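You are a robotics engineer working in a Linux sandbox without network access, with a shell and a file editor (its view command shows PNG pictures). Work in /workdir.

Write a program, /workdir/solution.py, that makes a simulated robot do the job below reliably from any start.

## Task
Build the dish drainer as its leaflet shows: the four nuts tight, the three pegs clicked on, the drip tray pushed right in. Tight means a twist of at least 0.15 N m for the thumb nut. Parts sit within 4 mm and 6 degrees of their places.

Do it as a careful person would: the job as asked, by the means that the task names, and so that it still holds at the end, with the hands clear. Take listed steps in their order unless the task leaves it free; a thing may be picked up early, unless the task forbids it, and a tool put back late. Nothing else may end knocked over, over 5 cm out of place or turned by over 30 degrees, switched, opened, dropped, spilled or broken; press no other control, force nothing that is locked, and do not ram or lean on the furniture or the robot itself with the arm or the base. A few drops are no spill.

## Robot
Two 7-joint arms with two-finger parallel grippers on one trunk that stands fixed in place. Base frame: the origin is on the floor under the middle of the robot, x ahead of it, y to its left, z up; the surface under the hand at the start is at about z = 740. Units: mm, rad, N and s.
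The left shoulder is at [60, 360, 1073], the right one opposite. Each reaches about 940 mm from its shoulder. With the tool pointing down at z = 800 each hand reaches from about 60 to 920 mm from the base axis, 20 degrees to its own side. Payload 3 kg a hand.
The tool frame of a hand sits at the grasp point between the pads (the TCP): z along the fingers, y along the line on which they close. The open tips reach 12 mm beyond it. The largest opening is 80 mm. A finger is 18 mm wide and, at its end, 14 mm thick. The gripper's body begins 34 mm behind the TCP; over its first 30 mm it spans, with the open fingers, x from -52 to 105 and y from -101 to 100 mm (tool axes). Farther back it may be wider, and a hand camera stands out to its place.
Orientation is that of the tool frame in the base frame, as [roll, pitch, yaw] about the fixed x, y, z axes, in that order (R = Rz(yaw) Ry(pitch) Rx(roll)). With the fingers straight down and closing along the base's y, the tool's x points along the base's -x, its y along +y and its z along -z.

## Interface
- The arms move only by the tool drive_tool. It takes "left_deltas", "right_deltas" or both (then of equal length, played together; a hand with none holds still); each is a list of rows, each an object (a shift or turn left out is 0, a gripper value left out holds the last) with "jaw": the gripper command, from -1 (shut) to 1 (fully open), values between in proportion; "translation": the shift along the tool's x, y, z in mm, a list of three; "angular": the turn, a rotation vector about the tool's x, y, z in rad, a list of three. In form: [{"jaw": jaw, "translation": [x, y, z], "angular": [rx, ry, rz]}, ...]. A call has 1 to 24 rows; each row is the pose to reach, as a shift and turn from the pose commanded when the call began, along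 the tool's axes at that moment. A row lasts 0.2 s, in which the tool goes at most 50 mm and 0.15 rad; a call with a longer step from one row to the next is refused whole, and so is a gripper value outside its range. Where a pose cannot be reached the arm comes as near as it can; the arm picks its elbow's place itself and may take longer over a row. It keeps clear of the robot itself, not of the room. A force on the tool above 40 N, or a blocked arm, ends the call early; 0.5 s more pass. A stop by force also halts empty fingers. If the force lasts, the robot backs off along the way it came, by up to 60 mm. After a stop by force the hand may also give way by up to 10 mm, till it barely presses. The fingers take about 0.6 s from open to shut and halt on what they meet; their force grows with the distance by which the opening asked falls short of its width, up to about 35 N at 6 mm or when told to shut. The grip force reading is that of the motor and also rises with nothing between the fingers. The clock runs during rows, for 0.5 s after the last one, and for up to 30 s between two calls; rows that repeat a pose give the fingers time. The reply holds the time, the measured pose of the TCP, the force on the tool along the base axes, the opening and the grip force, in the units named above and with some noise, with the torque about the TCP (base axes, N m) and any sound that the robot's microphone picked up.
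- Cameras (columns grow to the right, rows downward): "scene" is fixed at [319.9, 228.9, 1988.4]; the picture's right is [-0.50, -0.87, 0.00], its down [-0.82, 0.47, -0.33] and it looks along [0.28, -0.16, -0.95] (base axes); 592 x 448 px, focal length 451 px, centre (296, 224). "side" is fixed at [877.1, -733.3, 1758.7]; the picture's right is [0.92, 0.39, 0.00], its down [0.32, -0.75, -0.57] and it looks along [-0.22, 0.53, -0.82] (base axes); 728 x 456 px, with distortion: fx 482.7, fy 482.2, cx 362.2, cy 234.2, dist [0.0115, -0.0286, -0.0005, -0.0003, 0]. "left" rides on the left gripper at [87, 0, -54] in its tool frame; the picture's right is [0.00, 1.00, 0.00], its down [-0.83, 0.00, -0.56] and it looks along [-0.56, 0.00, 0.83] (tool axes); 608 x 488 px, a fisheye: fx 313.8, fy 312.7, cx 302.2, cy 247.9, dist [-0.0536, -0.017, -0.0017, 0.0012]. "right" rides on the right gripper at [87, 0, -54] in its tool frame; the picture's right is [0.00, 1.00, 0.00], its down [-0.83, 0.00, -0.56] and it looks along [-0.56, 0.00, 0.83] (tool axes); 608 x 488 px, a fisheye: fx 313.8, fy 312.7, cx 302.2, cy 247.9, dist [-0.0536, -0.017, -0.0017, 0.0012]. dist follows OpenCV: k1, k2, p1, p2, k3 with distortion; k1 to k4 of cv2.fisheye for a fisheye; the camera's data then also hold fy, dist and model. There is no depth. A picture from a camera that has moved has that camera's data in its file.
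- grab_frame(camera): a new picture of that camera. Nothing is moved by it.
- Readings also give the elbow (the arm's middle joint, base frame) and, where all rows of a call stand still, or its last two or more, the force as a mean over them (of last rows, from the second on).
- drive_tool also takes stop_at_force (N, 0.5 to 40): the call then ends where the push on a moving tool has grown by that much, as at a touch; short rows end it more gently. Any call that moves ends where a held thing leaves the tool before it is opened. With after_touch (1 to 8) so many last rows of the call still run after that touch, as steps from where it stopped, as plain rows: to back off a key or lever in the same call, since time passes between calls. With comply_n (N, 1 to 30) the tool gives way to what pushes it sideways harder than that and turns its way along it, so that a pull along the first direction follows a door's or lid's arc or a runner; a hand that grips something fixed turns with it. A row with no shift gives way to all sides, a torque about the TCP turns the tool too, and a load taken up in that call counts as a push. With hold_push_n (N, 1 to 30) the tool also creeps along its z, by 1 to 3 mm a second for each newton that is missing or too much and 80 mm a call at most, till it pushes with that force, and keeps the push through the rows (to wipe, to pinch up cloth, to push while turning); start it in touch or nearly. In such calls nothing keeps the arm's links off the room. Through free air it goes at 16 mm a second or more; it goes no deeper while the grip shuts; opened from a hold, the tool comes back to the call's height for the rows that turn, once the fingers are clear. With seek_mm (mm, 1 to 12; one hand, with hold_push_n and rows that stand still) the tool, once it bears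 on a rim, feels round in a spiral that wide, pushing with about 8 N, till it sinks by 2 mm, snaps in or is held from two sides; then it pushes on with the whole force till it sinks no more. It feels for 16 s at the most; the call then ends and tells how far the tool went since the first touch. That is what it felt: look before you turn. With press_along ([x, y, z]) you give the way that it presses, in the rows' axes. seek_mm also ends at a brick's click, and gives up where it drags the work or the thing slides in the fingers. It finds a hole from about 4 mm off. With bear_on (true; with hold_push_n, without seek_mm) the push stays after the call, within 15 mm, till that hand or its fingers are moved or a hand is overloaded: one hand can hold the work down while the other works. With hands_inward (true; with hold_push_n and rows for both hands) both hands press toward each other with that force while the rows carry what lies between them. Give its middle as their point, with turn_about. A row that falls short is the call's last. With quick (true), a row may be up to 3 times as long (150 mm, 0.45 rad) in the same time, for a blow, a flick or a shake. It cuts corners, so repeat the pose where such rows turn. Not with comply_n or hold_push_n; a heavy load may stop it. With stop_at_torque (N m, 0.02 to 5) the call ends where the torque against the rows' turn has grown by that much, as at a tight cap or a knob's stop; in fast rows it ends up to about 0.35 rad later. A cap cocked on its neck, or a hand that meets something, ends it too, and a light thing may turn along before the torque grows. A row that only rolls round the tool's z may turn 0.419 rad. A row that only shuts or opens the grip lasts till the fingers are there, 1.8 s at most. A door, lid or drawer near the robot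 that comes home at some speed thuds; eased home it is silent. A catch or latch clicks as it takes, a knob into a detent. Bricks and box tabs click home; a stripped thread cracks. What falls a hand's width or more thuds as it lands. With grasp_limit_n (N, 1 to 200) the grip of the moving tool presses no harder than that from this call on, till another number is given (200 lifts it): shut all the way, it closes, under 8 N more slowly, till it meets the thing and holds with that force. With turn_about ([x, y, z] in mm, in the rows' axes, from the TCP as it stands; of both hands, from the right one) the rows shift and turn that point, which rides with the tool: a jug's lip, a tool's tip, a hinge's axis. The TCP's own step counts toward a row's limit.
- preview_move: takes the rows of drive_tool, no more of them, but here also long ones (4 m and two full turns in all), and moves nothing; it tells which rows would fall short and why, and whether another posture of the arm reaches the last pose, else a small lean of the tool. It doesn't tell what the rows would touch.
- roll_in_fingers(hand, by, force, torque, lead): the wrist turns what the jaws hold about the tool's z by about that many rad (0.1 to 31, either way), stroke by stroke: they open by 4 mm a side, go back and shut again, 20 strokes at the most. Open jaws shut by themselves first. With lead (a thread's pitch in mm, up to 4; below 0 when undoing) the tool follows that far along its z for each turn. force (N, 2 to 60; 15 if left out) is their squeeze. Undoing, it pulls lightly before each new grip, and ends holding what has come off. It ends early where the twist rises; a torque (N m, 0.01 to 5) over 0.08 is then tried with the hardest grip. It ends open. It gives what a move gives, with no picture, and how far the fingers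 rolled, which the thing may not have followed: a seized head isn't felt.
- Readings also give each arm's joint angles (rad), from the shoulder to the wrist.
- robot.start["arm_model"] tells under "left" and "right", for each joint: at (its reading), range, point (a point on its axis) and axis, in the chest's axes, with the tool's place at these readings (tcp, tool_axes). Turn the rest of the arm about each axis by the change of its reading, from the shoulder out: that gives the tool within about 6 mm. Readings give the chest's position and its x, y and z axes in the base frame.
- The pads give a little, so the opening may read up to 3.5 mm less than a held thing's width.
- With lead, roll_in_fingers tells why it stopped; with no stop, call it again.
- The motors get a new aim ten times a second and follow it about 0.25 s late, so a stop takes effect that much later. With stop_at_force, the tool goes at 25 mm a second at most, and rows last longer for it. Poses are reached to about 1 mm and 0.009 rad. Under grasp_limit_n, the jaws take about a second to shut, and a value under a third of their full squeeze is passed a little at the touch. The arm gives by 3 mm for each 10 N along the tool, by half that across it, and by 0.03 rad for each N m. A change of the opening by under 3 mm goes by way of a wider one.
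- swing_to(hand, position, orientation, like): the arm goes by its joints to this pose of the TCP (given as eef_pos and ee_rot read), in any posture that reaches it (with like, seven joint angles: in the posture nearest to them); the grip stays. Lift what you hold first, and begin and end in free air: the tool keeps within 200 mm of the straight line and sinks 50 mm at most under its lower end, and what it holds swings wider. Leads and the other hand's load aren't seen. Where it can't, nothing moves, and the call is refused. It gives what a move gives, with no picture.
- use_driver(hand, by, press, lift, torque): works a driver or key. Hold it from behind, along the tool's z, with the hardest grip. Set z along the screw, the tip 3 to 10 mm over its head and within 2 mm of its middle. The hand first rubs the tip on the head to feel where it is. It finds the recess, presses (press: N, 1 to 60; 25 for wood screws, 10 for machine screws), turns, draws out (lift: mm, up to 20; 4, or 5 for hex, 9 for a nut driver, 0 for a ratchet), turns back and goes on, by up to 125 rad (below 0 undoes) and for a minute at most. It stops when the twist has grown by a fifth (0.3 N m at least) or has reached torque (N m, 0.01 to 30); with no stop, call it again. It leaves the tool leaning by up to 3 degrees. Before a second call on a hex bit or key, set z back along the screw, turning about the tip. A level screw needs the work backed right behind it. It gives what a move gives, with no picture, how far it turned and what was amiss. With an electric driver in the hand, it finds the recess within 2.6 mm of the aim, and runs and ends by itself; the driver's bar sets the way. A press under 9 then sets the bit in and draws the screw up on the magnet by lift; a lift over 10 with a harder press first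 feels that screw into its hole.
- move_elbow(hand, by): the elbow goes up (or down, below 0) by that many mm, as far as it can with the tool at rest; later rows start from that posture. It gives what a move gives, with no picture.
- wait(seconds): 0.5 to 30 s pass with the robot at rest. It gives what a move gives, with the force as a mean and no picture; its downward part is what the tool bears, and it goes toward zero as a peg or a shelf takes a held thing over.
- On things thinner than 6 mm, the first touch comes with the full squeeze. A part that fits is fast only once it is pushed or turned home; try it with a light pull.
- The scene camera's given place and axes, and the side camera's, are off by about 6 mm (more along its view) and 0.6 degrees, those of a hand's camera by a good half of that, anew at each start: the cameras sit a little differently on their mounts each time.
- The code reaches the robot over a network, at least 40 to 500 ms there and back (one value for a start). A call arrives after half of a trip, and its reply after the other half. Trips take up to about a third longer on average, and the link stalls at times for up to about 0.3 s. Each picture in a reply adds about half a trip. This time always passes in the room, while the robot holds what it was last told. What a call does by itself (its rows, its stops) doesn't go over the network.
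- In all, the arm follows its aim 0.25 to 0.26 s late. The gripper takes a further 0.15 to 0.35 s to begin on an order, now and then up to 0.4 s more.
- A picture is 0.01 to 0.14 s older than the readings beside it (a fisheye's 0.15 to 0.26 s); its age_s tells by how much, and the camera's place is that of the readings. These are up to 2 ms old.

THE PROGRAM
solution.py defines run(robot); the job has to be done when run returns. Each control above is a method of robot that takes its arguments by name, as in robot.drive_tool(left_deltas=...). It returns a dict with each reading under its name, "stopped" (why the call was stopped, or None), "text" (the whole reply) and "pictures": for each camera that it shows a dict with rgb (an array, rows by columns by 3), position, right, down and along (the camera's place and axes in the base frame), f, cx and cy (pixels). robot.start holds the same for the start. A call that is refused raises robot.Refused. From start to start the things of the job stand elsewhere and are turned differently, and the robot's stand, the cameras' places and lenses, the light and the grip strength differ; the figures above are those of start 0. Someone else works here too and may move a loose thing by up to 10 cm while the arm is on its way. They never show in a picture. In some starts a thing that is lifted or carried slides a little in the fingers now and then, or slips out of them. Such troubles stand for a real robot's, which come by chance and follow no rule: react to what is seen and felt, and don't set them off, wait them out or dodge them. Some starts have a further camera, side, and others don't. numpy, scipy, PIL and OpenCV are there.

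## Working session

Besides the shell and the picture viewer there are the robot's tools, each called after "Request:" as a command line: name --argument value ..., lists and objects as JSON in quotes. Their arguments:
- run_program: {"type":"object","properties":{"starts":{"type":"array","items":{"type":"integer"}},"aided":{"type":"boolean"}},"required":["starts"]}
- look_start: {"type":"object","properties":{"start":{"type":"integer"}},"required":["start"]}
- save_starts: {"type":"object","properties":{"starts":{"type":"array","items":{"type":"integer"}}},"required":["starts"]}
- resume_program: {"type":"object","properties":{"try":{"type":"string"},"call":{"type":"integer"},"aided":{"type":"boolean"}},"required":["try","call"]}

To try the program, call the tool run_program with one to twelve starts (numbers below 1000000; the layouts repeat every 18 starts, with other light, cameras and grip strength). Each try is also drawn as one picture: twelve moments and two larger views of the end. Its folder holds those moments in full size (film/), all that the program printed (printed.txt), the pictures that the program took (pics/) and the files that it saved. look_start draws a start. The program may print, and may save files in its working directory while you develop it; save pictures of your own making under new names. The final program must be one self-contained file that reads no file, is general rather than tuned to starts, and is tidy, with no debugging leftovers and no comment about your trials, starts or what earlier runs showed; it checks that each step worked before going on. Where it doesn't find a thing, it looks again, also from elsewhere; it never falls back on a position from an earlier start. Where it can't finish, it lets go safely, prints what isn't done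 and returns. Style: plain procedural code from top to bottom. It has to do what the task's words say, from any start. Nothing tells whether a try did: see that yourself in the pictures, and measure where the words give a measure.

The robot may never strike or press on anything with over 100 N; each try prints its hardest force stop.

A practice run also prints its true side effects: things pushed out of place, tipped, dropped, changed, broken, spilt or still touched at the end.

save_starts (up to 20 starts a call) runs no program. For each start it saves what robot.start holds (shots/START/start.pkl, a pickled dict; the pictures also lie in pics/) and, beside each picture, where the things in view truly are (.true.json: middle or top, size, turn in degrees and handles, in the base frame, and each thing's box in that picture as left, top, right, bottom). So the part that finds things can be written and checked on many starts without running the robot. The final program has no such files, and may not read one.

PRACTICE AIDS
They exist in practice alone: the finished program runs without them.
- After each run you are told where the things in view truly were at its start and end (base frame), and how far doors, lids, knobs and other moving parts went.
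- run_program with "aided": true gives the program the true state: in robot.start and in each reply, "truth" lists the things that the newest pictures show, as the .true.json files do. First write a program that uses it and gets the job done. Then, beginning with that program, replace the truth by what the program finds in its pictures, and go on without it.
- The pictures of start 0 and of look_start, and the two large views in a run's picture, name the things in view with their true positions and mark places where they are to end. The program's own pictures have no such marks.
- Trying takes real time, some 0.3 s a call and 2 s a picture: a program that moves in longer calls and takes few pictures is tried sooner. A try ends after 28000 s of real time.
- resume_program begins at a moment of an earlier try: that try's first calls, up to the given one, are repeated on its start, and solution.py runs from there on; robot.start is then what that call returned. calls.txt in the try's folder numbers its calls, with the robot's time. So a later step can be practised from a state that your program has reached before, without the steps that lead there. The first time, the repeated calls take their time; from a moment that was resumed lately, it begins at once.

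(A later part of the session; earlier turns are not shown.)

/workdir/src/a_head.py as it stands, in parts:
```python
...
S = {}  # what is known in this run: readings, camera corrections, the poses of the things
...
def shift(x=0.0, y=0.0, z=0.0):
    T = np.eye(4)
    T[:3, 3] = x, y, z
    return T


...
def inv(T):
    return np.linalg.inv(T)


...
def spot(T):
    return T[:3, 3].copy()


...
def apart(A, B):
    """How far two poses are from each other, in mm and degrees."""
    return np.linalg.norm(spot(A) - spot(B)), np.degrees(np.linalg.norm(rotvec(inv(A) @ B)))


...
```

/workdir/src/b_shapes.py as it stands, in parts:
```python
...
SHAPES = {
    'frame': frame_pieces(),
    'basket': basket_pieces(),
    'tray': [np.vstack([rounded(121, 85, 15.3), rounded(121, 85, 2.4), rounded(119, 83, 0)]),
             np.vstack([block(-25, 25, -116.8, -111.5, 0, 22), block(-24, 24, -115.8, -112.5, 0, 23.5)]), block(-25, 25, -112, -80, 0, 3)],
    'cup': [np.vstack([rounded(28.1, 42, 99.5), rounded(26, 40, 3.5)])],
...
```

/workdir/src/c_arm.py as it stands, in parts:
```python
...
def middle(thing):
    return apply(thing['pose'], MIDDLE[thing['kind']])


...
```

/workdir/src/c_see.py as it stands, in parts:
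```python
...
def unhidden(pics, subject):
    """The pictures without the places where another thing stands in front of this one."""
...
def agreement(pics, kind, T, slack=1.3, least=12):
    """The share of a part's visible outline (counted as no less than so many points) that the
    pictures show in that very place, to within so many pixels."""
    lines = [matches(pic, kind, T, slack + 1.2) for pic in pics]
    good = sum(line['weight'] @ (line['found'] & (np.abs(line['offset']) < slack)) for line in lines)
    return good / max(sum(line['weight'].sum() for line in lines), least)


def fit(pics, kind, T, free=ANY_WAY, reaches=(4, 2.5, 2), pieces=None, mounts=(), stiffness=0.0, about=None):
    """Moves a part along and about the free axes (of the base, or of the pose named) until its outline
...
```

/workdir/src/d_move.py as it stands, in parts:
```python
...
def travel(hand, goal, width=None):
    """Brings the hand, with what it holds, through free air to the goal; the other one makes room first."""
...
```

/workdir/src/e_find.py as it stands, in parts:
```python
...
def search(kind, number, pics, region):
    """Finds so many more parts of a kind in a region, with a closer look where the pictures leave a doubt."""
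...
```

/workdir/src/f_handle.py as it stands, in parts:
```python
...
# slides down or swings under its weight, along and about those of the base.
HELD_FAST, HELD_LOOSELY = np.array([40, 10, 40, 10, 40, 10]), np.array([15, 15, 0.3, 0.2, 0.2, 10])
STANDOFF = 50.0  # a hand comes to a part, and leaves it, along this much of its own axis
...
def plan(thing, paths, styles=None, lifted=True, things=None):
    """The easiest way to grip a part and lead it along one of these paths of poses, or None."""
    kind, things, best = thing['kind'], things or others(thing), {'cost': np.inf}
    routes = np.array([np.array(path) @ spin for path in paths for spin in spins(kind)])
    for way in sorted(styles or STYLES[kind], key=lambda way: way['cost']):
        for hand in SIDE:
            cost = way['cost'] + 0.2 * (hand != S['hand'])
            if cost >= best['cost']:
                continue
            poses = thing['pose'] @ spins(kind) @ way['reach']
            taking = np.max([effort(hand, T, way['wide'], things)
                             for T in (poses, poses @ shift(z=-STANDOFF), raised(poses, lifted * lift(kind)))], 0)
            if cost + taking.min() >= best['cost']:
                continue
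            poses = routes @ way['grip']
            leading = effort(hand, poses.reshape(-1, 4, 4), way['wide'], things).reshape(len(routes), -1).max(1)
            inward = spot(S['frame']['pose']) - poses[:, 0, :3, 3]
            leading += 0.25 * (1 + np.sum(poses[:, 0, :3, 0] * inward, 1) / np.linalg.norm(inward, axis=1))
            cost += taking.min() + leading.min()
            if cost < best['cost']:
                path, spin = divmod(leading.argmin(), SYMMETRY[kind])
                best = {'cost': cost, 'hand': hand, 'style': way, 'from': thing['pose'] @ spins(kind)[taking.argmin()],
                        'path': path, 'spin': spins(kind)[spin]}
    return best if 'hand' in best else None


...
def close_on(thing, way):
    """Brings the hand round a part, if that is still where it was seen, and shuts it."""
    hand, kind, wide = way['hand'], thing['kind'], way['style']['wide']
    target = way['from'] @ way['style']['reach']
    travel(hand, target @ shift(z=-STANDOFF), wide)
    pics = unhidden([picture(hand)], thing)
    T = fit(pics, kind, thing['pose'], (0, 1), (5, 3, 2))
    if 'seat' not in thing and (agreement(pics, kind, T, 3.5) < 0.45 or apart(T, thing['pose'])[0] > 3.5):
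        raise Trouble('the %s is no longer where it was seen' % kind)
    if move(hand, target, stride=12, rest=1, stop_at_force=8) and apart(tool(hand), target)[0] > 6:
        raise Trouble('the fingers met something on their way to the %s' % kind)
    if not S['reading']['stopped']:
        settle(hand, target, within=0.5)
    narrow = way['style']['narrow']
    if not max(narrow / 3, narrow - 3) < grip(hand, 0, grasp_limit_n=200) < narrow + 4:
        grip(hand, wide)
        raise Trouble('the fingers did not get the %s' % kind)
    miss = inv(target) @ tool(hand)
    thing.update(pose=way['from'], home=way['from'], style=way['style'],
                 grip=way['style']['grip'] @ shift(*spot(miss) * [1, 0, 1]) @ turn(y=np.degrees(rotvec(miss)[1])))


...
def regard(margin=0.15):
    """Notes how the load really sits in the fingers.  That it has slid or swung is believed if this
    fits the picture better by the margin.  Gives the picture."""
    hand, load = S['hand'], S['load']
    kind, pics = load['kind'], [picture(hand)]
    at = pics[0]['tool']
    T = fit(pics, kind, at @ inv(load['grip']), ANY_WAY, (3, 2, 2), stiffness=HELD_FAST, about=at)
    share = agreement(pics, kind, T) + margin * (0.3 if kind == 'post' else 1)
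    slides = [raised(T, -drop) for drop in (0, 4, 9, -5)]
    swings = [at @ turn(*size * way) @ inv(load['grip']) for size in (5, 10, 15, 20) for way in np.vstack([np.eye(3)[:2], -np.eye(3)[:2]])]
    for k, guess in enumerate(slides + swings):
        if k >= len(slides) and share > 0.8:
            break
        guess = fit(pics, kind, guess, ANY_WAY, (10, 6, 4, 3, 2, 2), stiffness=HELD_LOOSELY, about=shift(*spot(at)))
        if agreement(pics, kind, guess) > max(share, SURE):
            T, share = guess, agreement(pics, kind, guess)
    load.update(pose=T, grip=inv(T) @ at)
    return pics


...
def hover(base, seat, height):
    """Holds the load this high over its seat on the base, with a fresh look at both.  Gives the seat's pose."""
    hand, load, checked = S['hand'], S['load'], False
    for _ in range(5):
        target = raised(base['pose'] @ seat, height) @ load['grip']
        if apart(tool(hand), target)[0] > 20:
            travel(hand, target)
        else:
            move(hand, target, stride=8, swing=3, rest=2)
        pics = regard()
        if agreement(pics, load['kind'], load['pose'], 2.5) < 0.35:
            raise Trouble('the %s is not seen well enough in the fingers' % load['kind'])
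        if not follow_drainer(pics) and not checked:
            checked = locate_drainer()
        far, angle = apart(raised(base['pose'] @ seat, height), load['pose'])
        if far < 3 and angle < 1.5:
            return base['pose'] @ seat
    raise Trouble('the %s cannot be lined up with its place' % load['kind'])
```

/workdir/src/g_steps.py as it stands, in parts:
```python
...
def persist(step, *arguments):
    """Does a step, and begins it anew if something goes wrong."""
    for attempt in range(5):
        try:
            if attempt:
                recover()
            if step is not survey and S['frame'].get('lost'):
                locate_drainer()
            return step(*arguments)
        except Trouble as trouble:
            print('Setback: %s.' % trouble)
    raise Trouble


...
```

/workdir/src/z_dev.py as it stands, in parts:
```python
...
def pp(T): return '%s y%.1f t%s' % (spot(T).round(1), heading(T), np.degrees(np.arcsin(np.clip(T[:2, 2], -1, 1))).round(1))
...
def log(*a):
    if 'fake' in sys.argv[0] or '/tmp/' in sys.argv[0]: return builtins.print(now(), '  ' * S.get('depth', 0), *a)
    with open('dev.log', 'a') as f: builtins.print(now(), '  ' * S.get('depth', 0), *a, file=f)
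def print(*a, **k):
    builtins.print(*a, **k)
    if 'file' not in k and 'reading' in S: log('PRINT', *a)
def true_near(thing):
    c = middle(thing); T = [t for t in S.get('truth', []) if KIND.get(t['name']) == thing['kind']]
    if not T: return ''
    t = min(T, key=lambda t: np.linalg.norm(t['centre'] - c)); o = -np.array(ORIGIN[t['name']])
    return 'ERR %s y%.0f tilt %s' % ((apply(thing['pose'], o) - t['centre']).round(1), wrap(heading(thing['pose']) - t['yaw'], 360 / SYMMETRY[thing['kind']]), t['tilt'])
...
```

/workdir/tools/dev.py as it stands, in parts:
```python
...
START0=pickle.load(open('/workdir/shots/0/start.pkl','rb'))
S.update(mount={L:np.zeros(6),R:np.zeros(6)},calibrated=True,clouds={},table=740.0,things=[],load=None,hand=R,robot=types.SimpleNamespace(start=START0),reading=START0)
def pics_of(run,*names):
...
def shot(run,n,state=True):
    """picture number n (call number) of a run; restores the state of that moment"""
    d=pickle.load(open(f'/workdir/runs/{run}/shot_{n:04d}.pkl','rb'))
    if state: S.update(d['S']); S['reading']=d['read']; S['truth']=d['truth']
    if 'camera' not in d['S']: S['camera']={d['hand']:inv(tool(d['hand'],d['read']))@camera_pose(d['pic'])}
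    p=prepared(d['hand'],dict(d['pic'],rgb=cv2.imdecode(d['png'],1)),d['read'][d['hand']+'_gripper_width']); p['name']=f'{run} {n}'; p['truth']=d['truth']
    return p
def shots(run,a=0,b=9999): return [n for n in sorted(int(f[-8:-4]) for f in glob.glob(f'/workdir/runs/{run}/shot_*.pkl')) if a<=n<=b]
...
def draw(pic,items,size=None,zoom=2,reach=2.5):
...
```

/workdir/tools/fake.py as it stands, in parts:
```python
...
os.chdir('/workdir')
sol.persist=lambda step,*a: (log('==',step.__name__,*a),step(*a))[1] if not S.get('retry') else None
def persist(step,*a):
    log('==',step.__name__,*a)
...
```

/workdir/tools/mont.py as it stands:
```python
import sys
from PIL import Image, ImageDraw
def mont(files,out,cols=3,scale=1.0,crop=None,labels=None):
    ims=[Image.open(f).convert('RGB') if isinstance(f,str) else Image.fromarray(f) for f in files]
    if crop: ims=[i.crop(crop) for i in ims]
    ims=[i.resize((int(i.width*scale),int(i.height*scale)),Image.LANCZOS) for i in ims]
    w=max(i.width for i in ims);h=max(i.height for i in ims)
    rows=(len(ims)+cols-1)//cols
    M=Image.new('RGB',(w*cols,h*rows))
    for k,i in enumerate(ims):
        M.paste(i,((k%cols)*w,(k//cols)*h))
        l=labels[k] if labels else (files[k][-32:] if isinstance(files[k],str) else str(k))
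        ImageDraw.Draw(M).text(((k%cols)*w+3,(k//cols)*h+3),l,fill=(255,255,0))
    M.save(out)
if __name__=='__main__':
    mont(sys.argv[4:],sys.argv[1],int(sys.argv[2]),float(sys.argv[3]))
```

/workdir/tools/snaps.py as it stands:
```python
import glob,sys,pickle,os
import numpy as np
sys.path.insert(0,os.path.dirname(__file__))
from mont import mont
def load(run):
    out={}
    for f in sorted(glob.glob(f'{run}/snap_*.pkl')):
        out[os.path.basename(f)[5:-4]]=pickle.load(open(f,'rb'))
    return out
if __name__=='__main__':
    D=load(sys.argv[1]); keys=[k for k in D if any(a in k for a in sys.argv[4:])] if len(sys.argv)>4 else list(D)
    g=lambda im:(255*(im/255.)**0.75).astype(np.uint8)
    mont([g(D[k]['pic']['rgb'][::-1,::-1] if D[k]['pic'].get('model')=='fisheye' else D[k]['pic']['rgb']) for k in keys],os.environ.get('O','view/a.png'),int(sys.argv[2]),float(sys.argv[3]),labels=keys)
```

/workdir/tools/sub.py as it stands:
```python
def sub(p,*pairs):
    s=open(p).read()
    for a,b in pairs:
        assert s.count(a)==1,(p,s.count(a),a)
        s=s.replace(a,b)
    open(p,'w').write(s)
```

```bash
cd /workdir && for s in 12 3 6; do echo == $s; grep "regard\|lowered\|on seat\|tight\|roll" runs/026_start$s/dev.log | python -c "
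import sys,re
import numpy as np
for l in sys.stdin:
    m=re.search(r'regard \[(.*?)\] r\[(.*?)\] (\S+)',l)
    if m:
        a=np.array(m.group(1).split(),float); b=np.array(m.group(2).split(),float)
        if np.abs(a).max()>1.2 or np.abs(b).max()>1.5 or float(m.group(3))<0.7: print(l.rstrip()[:150])
    elif 'on seat' in l or 'tight' in l or 'roll' in l: print(l.rstrip()[:150])
"; done
```

```text
== 12
 128.6 #50  regard [-1.1  2.4  0.8] r[13.   0.1 -0. ] 0.90 ERR [ 0.1 -0.2  0.5] y0 tilt 13
 240.1 #97  regard [-1.3  1.7 -3.7] r[6.  9.6 1.1] 0.93 ERR [1.7 0.8 3.3] y-1 tilt 13
 334.4 #134  on seat tray [1.3 0.7 0. ] y-0.2 t[0. 0.] ERR [ 1.2  0.2 -0.1] y0 tilt 0
 394.2 #159  on seat cup [0.2 0.5 0.6] y179.4 t[0. 0.] ERR [ 0.3 -0.4  0. ] y-0 tilt 0
 448.4 #183  on seat post [ 0.4 -0.3  0.4] y-178.9 t[0. 0.] ERR [-0.1 -0.2  0.7] y1 tilt 0
 503.9 #210  on seat post [ 0.4 -0.1  0.1] y179.7 t[0. 0.] ERR [ 0.  -0.1  0.5] y0 tilt 0
 570.7 #240  on seat post [-0.2 -0.3  0.5] y90.4 t[0. 0.] ERR [-0.3  0.6  0.9] y1 tilt 0
 647.2 #266  on seat post [-0.2  0.2  0.5] y-89.3 t[0. 0.] ERR [-0.1 -0.2 -0.1] y1 tilt 0
 708.2 #291  on seat basket [-0.  -0.   0.2] y-0.0 t[0. 0.] ERR [0.  0.  0.5] y-0 tilt 0
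 760.0 #305  regard [-0.9 -0.  -0.5] r[0.1 6.  0.1] 0.64 ERR [ 0.8 -0.3  0.5] y5 tilt 1
 782.8 #317  on seat nut [-0.6 -0.3  5.9] y32.0 t[ 0.  -0.2] ERR [ 0.5 -0.1  0.4] y7 tilt 0
 866.8 #342  roll stopped 35.4 [655.   97.4 938.8] [-2.6 -1.5  0.2] [-0.08, 0.01, -0.03]
 879.3 #356  tight True turned 36.1 twist 0.30 [655.5  97.6 938.7] [-2.4 -0.2 -0.9]
== 3
 135.2 #51  regard [-0.1 -1.8  0.2] r[-5.1 -0.   0. ] 0.97 ERR [ 0.1 -0.1 -0.2] y0 tilt 5
 187.3 #72  regard [-1.7 -0.1 -1.2] r[-1.7  0.4  0.1] 0.95 ERR [ 1.4  0.6 -0.1] y-0 tilt 1
 239.2 #101  regard [-0.7  0.  -5.2] r[-2.2 -0.6 -0.4] 0.93 ERR [1.9 1.2 0.9] y0 tilt 1
 288.3 #129  regard [-3.1 -0.1 -1.6] r[-0.8  7.5  0. ] 0.58 ERR [31.1 10.5 -0.2] y179 tilt 2
 349.1 #155  regard [-4.4  0.2  7.5] r[-0.4 -6.2 -0. ] 0.63 ERR [ 0.2  0.9 -1.6] y-1 tilt 11
 452.8 #190  on seat tray [1.1 0.9 0. ] y-0.2 t[0. 0.] ERR [ 0.2  0.3 -0.2] y-0 tilt 0
 491.0 #202  regard [ 1.3  0.1 -0.9] r[-0.1 -0.3 -0.3] 0.87 ERR [ 0.3 -1.2 -0.2] y1 tilt 0
 520.9 #216  on seat cup [0.6 0.3 0.1] y-179.8 t[0. 0.] ERR [-0.2  0.6 -0.6] y0 tilt 0
 570.9 #238  on seat post [ 0.1  0.3 -0.3] y179.6 t[0. 0.] ERR [ 0.4  0.1 -0. ] y-0 tilt 0
 616.2 #258  on seat post [ 0.1 -0.3  0.1] y-179.7 t[0. 0.] ERR [0.1 0.4 0.4] y0 tilt 0
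 651.9 #274  regard [-1.9 -0.3  1. ] r[-0.   0.7 -0.2] 0.93 ERR [ 1.7 -0.2 -1.4] y1 tilt 0
 669.2 #282  on seat post [0.2 0.1 0. ] y90.6 t[0. 0.] ERR [ 0.9 -0.3 -0.7] y0 tilt 0
 730.6 #308  on seat post [-0.1  0.5  0.3] y-89.4 t[0. 0.] ERR [0.2 0.  0.6] y1 tilt 0
 782.0 #330  on seat basket [-0.  -0.1  0.4] y-0.0 t[0. 0.] ERR [0.4 0.3 0.6] y-0 tilt 0
== 6
 219.0 #80  regard [-0.  -0.8  4.3] r[-4.3  0.4 -0.1] 0.87 ERR [-0.5 -0.4  0.3] y-0 tilt 4
 285.4 #107  regard [-0.1 -0.3 -0.1] r[ 0.1 -0.1 -0.1] 0.52 ERR [-1.8  0.   1.1] y0 tilt 1
 405.9 #156  on seat tray [-0.9  1.1  0. ] y-0.3 t[0. 0.] ERR [-0.   0.2 -0. ] y-1 tilt 0
 457.9 #170  regard [ 0.8 -0.5 -1.4] r[ 1.1  0.2 -0.3] 0.98 ERR [-0.8 -0.3 -0. ] y0 tilt 1
 486.4 #181  on seat cup [-0.9  0.1  0.5] y-0.5 t[0. 0.] ERR [-0.2 -0.1 -0. ] y0 tilt 0
 542.4 #208  on seat post [ 0.  -0.3  0.6] y-178.6 t[0. 0.] ERR [-0.2 -0.7  1.1] y1 tilt 0
 594.3 #232  on seat post [0.2 0.1 0.2] y179.2 t[0. 0.] ERR [-0.1 -0.6  0.7] y-1 tilt 0
 661.3 #261  on seat post [-0.6 -0.2 -0.3] y88.7 t[0. 0.] ERR [-1.2 -0.1  0.2] y-2 tilt 0
 695.8 #274  regard [-3.  -0.1 10.2] r[-0.1 -0.2 -0. ] 1.00 ERR [0.9 0.4 3.5] y0 tilt 0
 732.0 #289  on seat post [-0.7  0.2  0.2] y-90.7 t[0. 0.] ERR [-0.8  0.1  0.7] y-1 tilt 0
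 797.2 #320  on seat basket [ 0.   0.1 -0.4] y-0.0 t[0. 0.] ERR [-1.   0.1 -1. ] y0 tilt 0
```

```bash
cd /workdir && cat > tools/_t2.py <<'EOF'
from dev import *
import re, solution as sol
sol.log=lambda *a:None; ims=[]
for run in ('026_start12','026_start6','026_start3','026_start1'):
    for l in open(f'runs/{run}/dev.log'):
        if ' regard ' not in l: continue
        n=int(re.search(r'#(\d+)',l).group(1)); p=shot(run,n); load=S['load']; kind=load['kind']
        if kind not in ('nut',): continue
        sol.picture=lambda h:p
        at=p['tool']; G0=load['style']['grip']; load['grip']=G0; a0=agreement([p],kind,at@inv(G0)); regard(); G=load['grip']
        print(run,n,'%.2f -> %.2f'%(a0,agreement([p],kind,at@inv(G))),pp(inv(G0@inv(at))@inv(at@inv(G0))@at@inv(G))[:0],(spot(at@inv(G))-spot(at@inv(G0))).round(1),'%.1f'%apart(G,G0)[1],true_near(load))
        if apart(at@inv(G),at@inv(G0))[0]>2.5: ims+=[draw(p,[('nut',at@inv(g))],zoom=3,size=450) for g in (G0,G)]
if ims: cv2.imwrite('view/a.png',np.hstack(ims[:4])[...,::-1])
EOF
OMP_NUM_THREADS=1 python tools/_t2.py
```

```text
026_start12 303 0.28 -> 1.00  [0.3 0.5 1.4] 0.6 ERR [ 0.1 -0.1  0.1] y5 tilt 0
026_start12 305 0.24 -> 0.64  [ 0.6 -0.   2.1] 2.9 ERR [0.5 0.3 0.9] y3 tilt 1
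026_start12 307 0.31 -> 0.68  [0.6 0.2 1.8] 2.5 ERR [0.5 0.1 0.9] y3 tilt 7
026_start12 374 0.19 -> 1.00  [0.6 1.1 0.7] 2.2 ERR [0.8 0.9 0.1] y-3 tilt 0
026_start12 401 0.65 -> 1.00  [0.  0.8 0.1] 0.1 ERR [0.5 0.8 0.3] y-4 tilt 1
026_start12 428 0.61 -> 0.98  [0.1 0.8 0.2] 0.1 ERR [ 1.   0.4 -0.2] y-3 tilt 0
026_start12 460 0.40 -> 0.98  [0.3 0.7 0.4] 0.1 ERR [-0.2  0.3  0.2] y-3 tilt 1
026_start12 490 0.13 -> 1.00  [0.1 1.1 1.3] 3.3 ERR [-0.   0.7  0.4] y-3 tilt 0
026_start6 353 0.04 -> 0.92  [ 0.1 -0.4 -5.3] 0.8 ERR [-1.3 -0.6 -0.5] y2 tilt 0
026_start6 385 0.54 -> 0.93  [ 0.3 -0.   0.3] 0.0 ERR [ 0.1  1.  -1.8] y2 tilt 0
026_start6 426 0.00 -> 0.77  [-0.3 -0.5 -7. ] 1.0 ERR [ 0.8  1.3 -2.2] y1 tilt 1
026_start3 351 0.46 -> 0.93  [0.2 0.1 0.3] 0.0 ERR [-0.2  0.3 -0.3] y-0 tilt 0
026_start1 292 0.12 -> 0.95  [-0.1  1.1 -1.5] 2.8 ERR [ 0.2 -0.3 -1.2] y5 tilt 1
026_start1 333 0.24 -> 1.00  [0.4 0.4 1.5] 0.5 ERR [0.4 0.7 0.4] y5 tilt 0
026_start1 335 0.37 -> 0.38  [-0.2  0.   0. ] 0.0 ERR [ 0.   0.5 -0.4] y5 tilt 1
026_start1 388 0.75 -> 0.80  [-0.2 -0.2  0. ] 0.0 ERR [-0.8  1.7 -0.6] y1 tilt 0
026_start1 390 0.63 -> 0.60  [-0.1 -0.1  0.1] 0.0 ERR [-1.2  0.8 -0. ] y1 tilt 0
026_start1 392 0.68 -> 0.71  [-0.2 -0.3  0. ] 0.0 ERR [-1.   1.1 -0.3] y1 tilt 3
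026_start1 394 0.42 -> 0.42  [-0.  -0.1  0. ] 0.0 ERR [-1.6  1.  -0.1] y1 tilt 2
026_start1 402 0.29 -> 0.31  [-0.1 -0.2  0. ] 0.0 ERR [-1.4  0.7  0.4] y2 tilt 1
026_start1 458 0.07 -> 0.95  [-0.4 -0.3  0.6] 0.1 ERR [-0.7  0.  -0.6] y5 tilt 0
026_start1 460 0.07 -> 0.68  [ 0.8 -0.3  1.2] 3.1 ERR [-0.6  0.3  0.2] y5 tilt 0
026_start1 516 0.04 -> 1.00  [ 0.6 -0.1  1.4] 2.6 ERR [-0.3  0.1  0.3] y3 tilt 0
026_start1 519 0.04 -> 1.00  [0.3 0.6 1.5] 3.0 ERR [-0.9  0.7  0.4] y3 tilt 0
```

```bash
cd /workdir && python - <<'EOF'
import sys; sys.path.insert(0,'tools')
from sub import sub
sub('src/f_handle.py',("np.array([15, 15, 0.3, 0.2, 0.2, 10])","np.array([15, 15, 0.3, 2, 2, 10])"),
("        if k >= len(slides) and share > 0.8:","        if k >= len(slides) and (share > 0.8 or kind in ('nut', 'peg')):"),
("        if agreement(pics, load['kind'], load['pose'], 2.5) < 0.35:","        if load['kind'] != 'nut' and agreement(pics, load['kind'], load['pose'], 2.5) < 0.35:"),
("            cost = way['cost'] + 0.2 * (hand != S['hand'])\n","            cost = way['cost'] + 0.2 * (hand != S['hand']) + 2 * max(S['tried'].count((hand, id(way))) - 1, 0)\n"),
("""    target = way['from'] @ way['style']['reach']
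    travel(""","""    target = way['from'] @ way['style']['reach']
    S['tried'].append((hand, id(way['style'])))
    travel("""),
("    T = fit(pics, kind, thing['pose'], (0, 1), (5, 3, 2))","    T = fit(pics, kind, thing['pose'], (0, 1), (9, 5, 3, 2))"))
sub('src/g_steps.py',("""    for attempt in range(5):
        try:
            if attempt:""","""    S['tried'] = []
    for attempt in range(6):
        try:
            if attempt:"""),
('''"""Does a step, and begins it anew if something goes wrong."""''','''"""Does a step, and begins it anew, in the end with other grips, if something goes wrong."""'''))
sub('tools/fake.py',("    log('==',step.__name__,*a)\n    for k","    log('==',step.__name__,*a); S['tried']=[]\n    for k"))
sub('tools/dev.py',("S.update(mount=","S.update(tried=[],mount="))
EOF
./mk.sh /tmp/m0.py; cat > tools/_t2.py <<'EOF'
from dev import *
import re, solution as sol
for run in ('026_start12','026_start6','026_start3','026_start1'):
    out=[]
    for l in open(f'runs/{run}/dev.log'):
        if ' closed ' not in l and 'no longer' not in l: continue
        n=shots(run,0,int(re.search(r'#(\d+)',l).group(1)))[-1]; p=shot(run,n); kind=l.split()[4] if 'closed' in l else 'tray'
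        if kind not in SHAPES: kind=l.split()[3]
        t=min([x for x in S['things'] if x['kind']==kind],key=lambda x:np.linalg.norm(middle(x)-spot(p['tool'])))
        pics=unhidden([p],t); T=fit(pics,kind,t['pose'],(0,1),(9,5,3,2))
        W=shift(7,5)@t['pose']; T2=fit(pics,kind,W,(0,1),(9,5,3,2))
        out.append('%s %.2f/%.1f (%.2f/%.1f)'%(kind,agreement(pics,kind,T,3.5),apart(T,t['pose'])[0],agreement(pics,kind,T2,3.5),apart(T2,W)[0]))
    print(run,*out,sep=' | ')
EOF
OMP_NUM_THREADS=1 python tools/_t2.py
```

```text
026_start12 | frame 0.96/1.1 (0.67/5.1) | tray 0.11/5.9 (0.15/14.1) | tray 0.87/0.2 (0.89/3.0) | tray 1.00/0.4 (0.75/2.4) | cup 1.00/0.3 (1.00/8.8) | post 0.94/0.6 (0.16/4.1) | post 0.96/0.9 (0.35/5.6) | post 0.97/0.4 (0.23/5.3) | post 0.98/0.1 (0.23/7.9) | basket 0.99/0.6 (0.99/8.7) | nut 1.00/0.4 (0.49/4.8) | nut 0.71/0.3 (0.71/8.6) | nut 0.97/0.9 (0.97/7.8) | nut 0.96/0.4 (0.96/8.2) | nut 1.00/0.7 (1.00/8.1) | nut 0.99/0.7 (0.99/7.9) | nut 0.97/1.5 (0.97/7.2)
026_start6 | peg 1.00/0.1 (1.00/8.6) | frame 0.94/0.4 (0.88/8.1) | tray 0.99/0.3 (0.80/6.2) | tray 0.99/0.6 (0.71/2.6) | cup 1.00/0.2 (1.00/8.4) | post 0.97/0.1 (0.26/1.1) | post 0.98/0.3 (0.50/5.7) | post 0.98/0.4 (0.28/1.3) | post 0.99/0.5 (0.68/2.1) | basket 0.99/0.2 (0.99/8.5) | nut 0.94/0.5 (0.94/9.0) | nut 0.92/0.1 (0.51/4.5) | nut 0.94/0.6 (0.44/3.7)
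026_start3 | frame 0.97/0.0 (0.37/3.9) | tray 1.00/0.6 (0.75/1.4) | tray 0.93/0.7 (0.88/4.1) | tray 0.76/1.8 (0.60/1.0) | tray 0.94/1.2 (0.69/1.6) | tray 1.00/0.7 (0.91/4.0) | cup 1.00/0.2 (1.00/8.4) | post 0.93/0.2 (0.26/1.8) | post 0.90/0.2 (0.29/4.2) | post 0.90/0.2 (0.18/1.3) | post 1.00/0.2 (0.30/7.9) | basket 0.99/0.4 (0.98/8.3) | nut 0.93/1.5 (0.93/7.1)
026_start1 | frame 0.98/0.5 (0.98/8.9) | tray 1.00/0.3 (0.93/6.8) | tray 0.98/2.9 (0.87/4.9) | tray 0.99/0.7 (0.80/3.5) | cup 1.00/0.8 (1.00/8.8) | post 0.89/0.5 (0.42/9.0) | post 0.90/1.0 (0.53/6.9) | post 0.96/0.9 (0.21/5.1) | post 0.97/0.2 (0.23/8.7) | basket 0.99/0.6 (0.99/8.0) | nut 0.83/1.7 (0.16/2.2) | nut 1.00/0.2 (0.62/6.0) | nut 0.64/0.7 (0.27/4.2) | nut 1.00/0.5 (1.00/9.0) | nut 1.00/0.6 (1.00/9.2) | nut 0.99/0.2 (0.97/8.5) | peg 1.00/0.4 (0.60/4.4) | peg 1.00/0.4 (0.60/5.7) | peg 1.00/0.7 (1.00/8.1)
```

```bash
cd /workdir && ls && wc -l src/* solution.py && cat mk.sh && cat /tmp/m0.py; ls runs | tail -8
```

```text
calls.log
mk.sh
pics
runs
shots
solution.py
src
src_v0
src_v1
start0
tools
view
    56 src/0_base0.py
   105 src/a_head.py
    95 src/b_shapes.py
   130 src/c_arm.py
   216 src/c_see.py
   210 src/d_move.py
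   323 src/e_find.py
   228 src/f_handle.py
    77 src/fit.py
   383 src/g_steps.py
    85 src/z_dev.py
  1776 solution.py
  3684 total
#!/bin/bash
cat src/[a-y]_*.py src/z_dev.py ${1:-/tmp/m.py} > solution.py; python3 -c "import solution"

025_start1
025_start12
025_start3
025_start6
026_start1
026_start12
026_start3
026_start6
```

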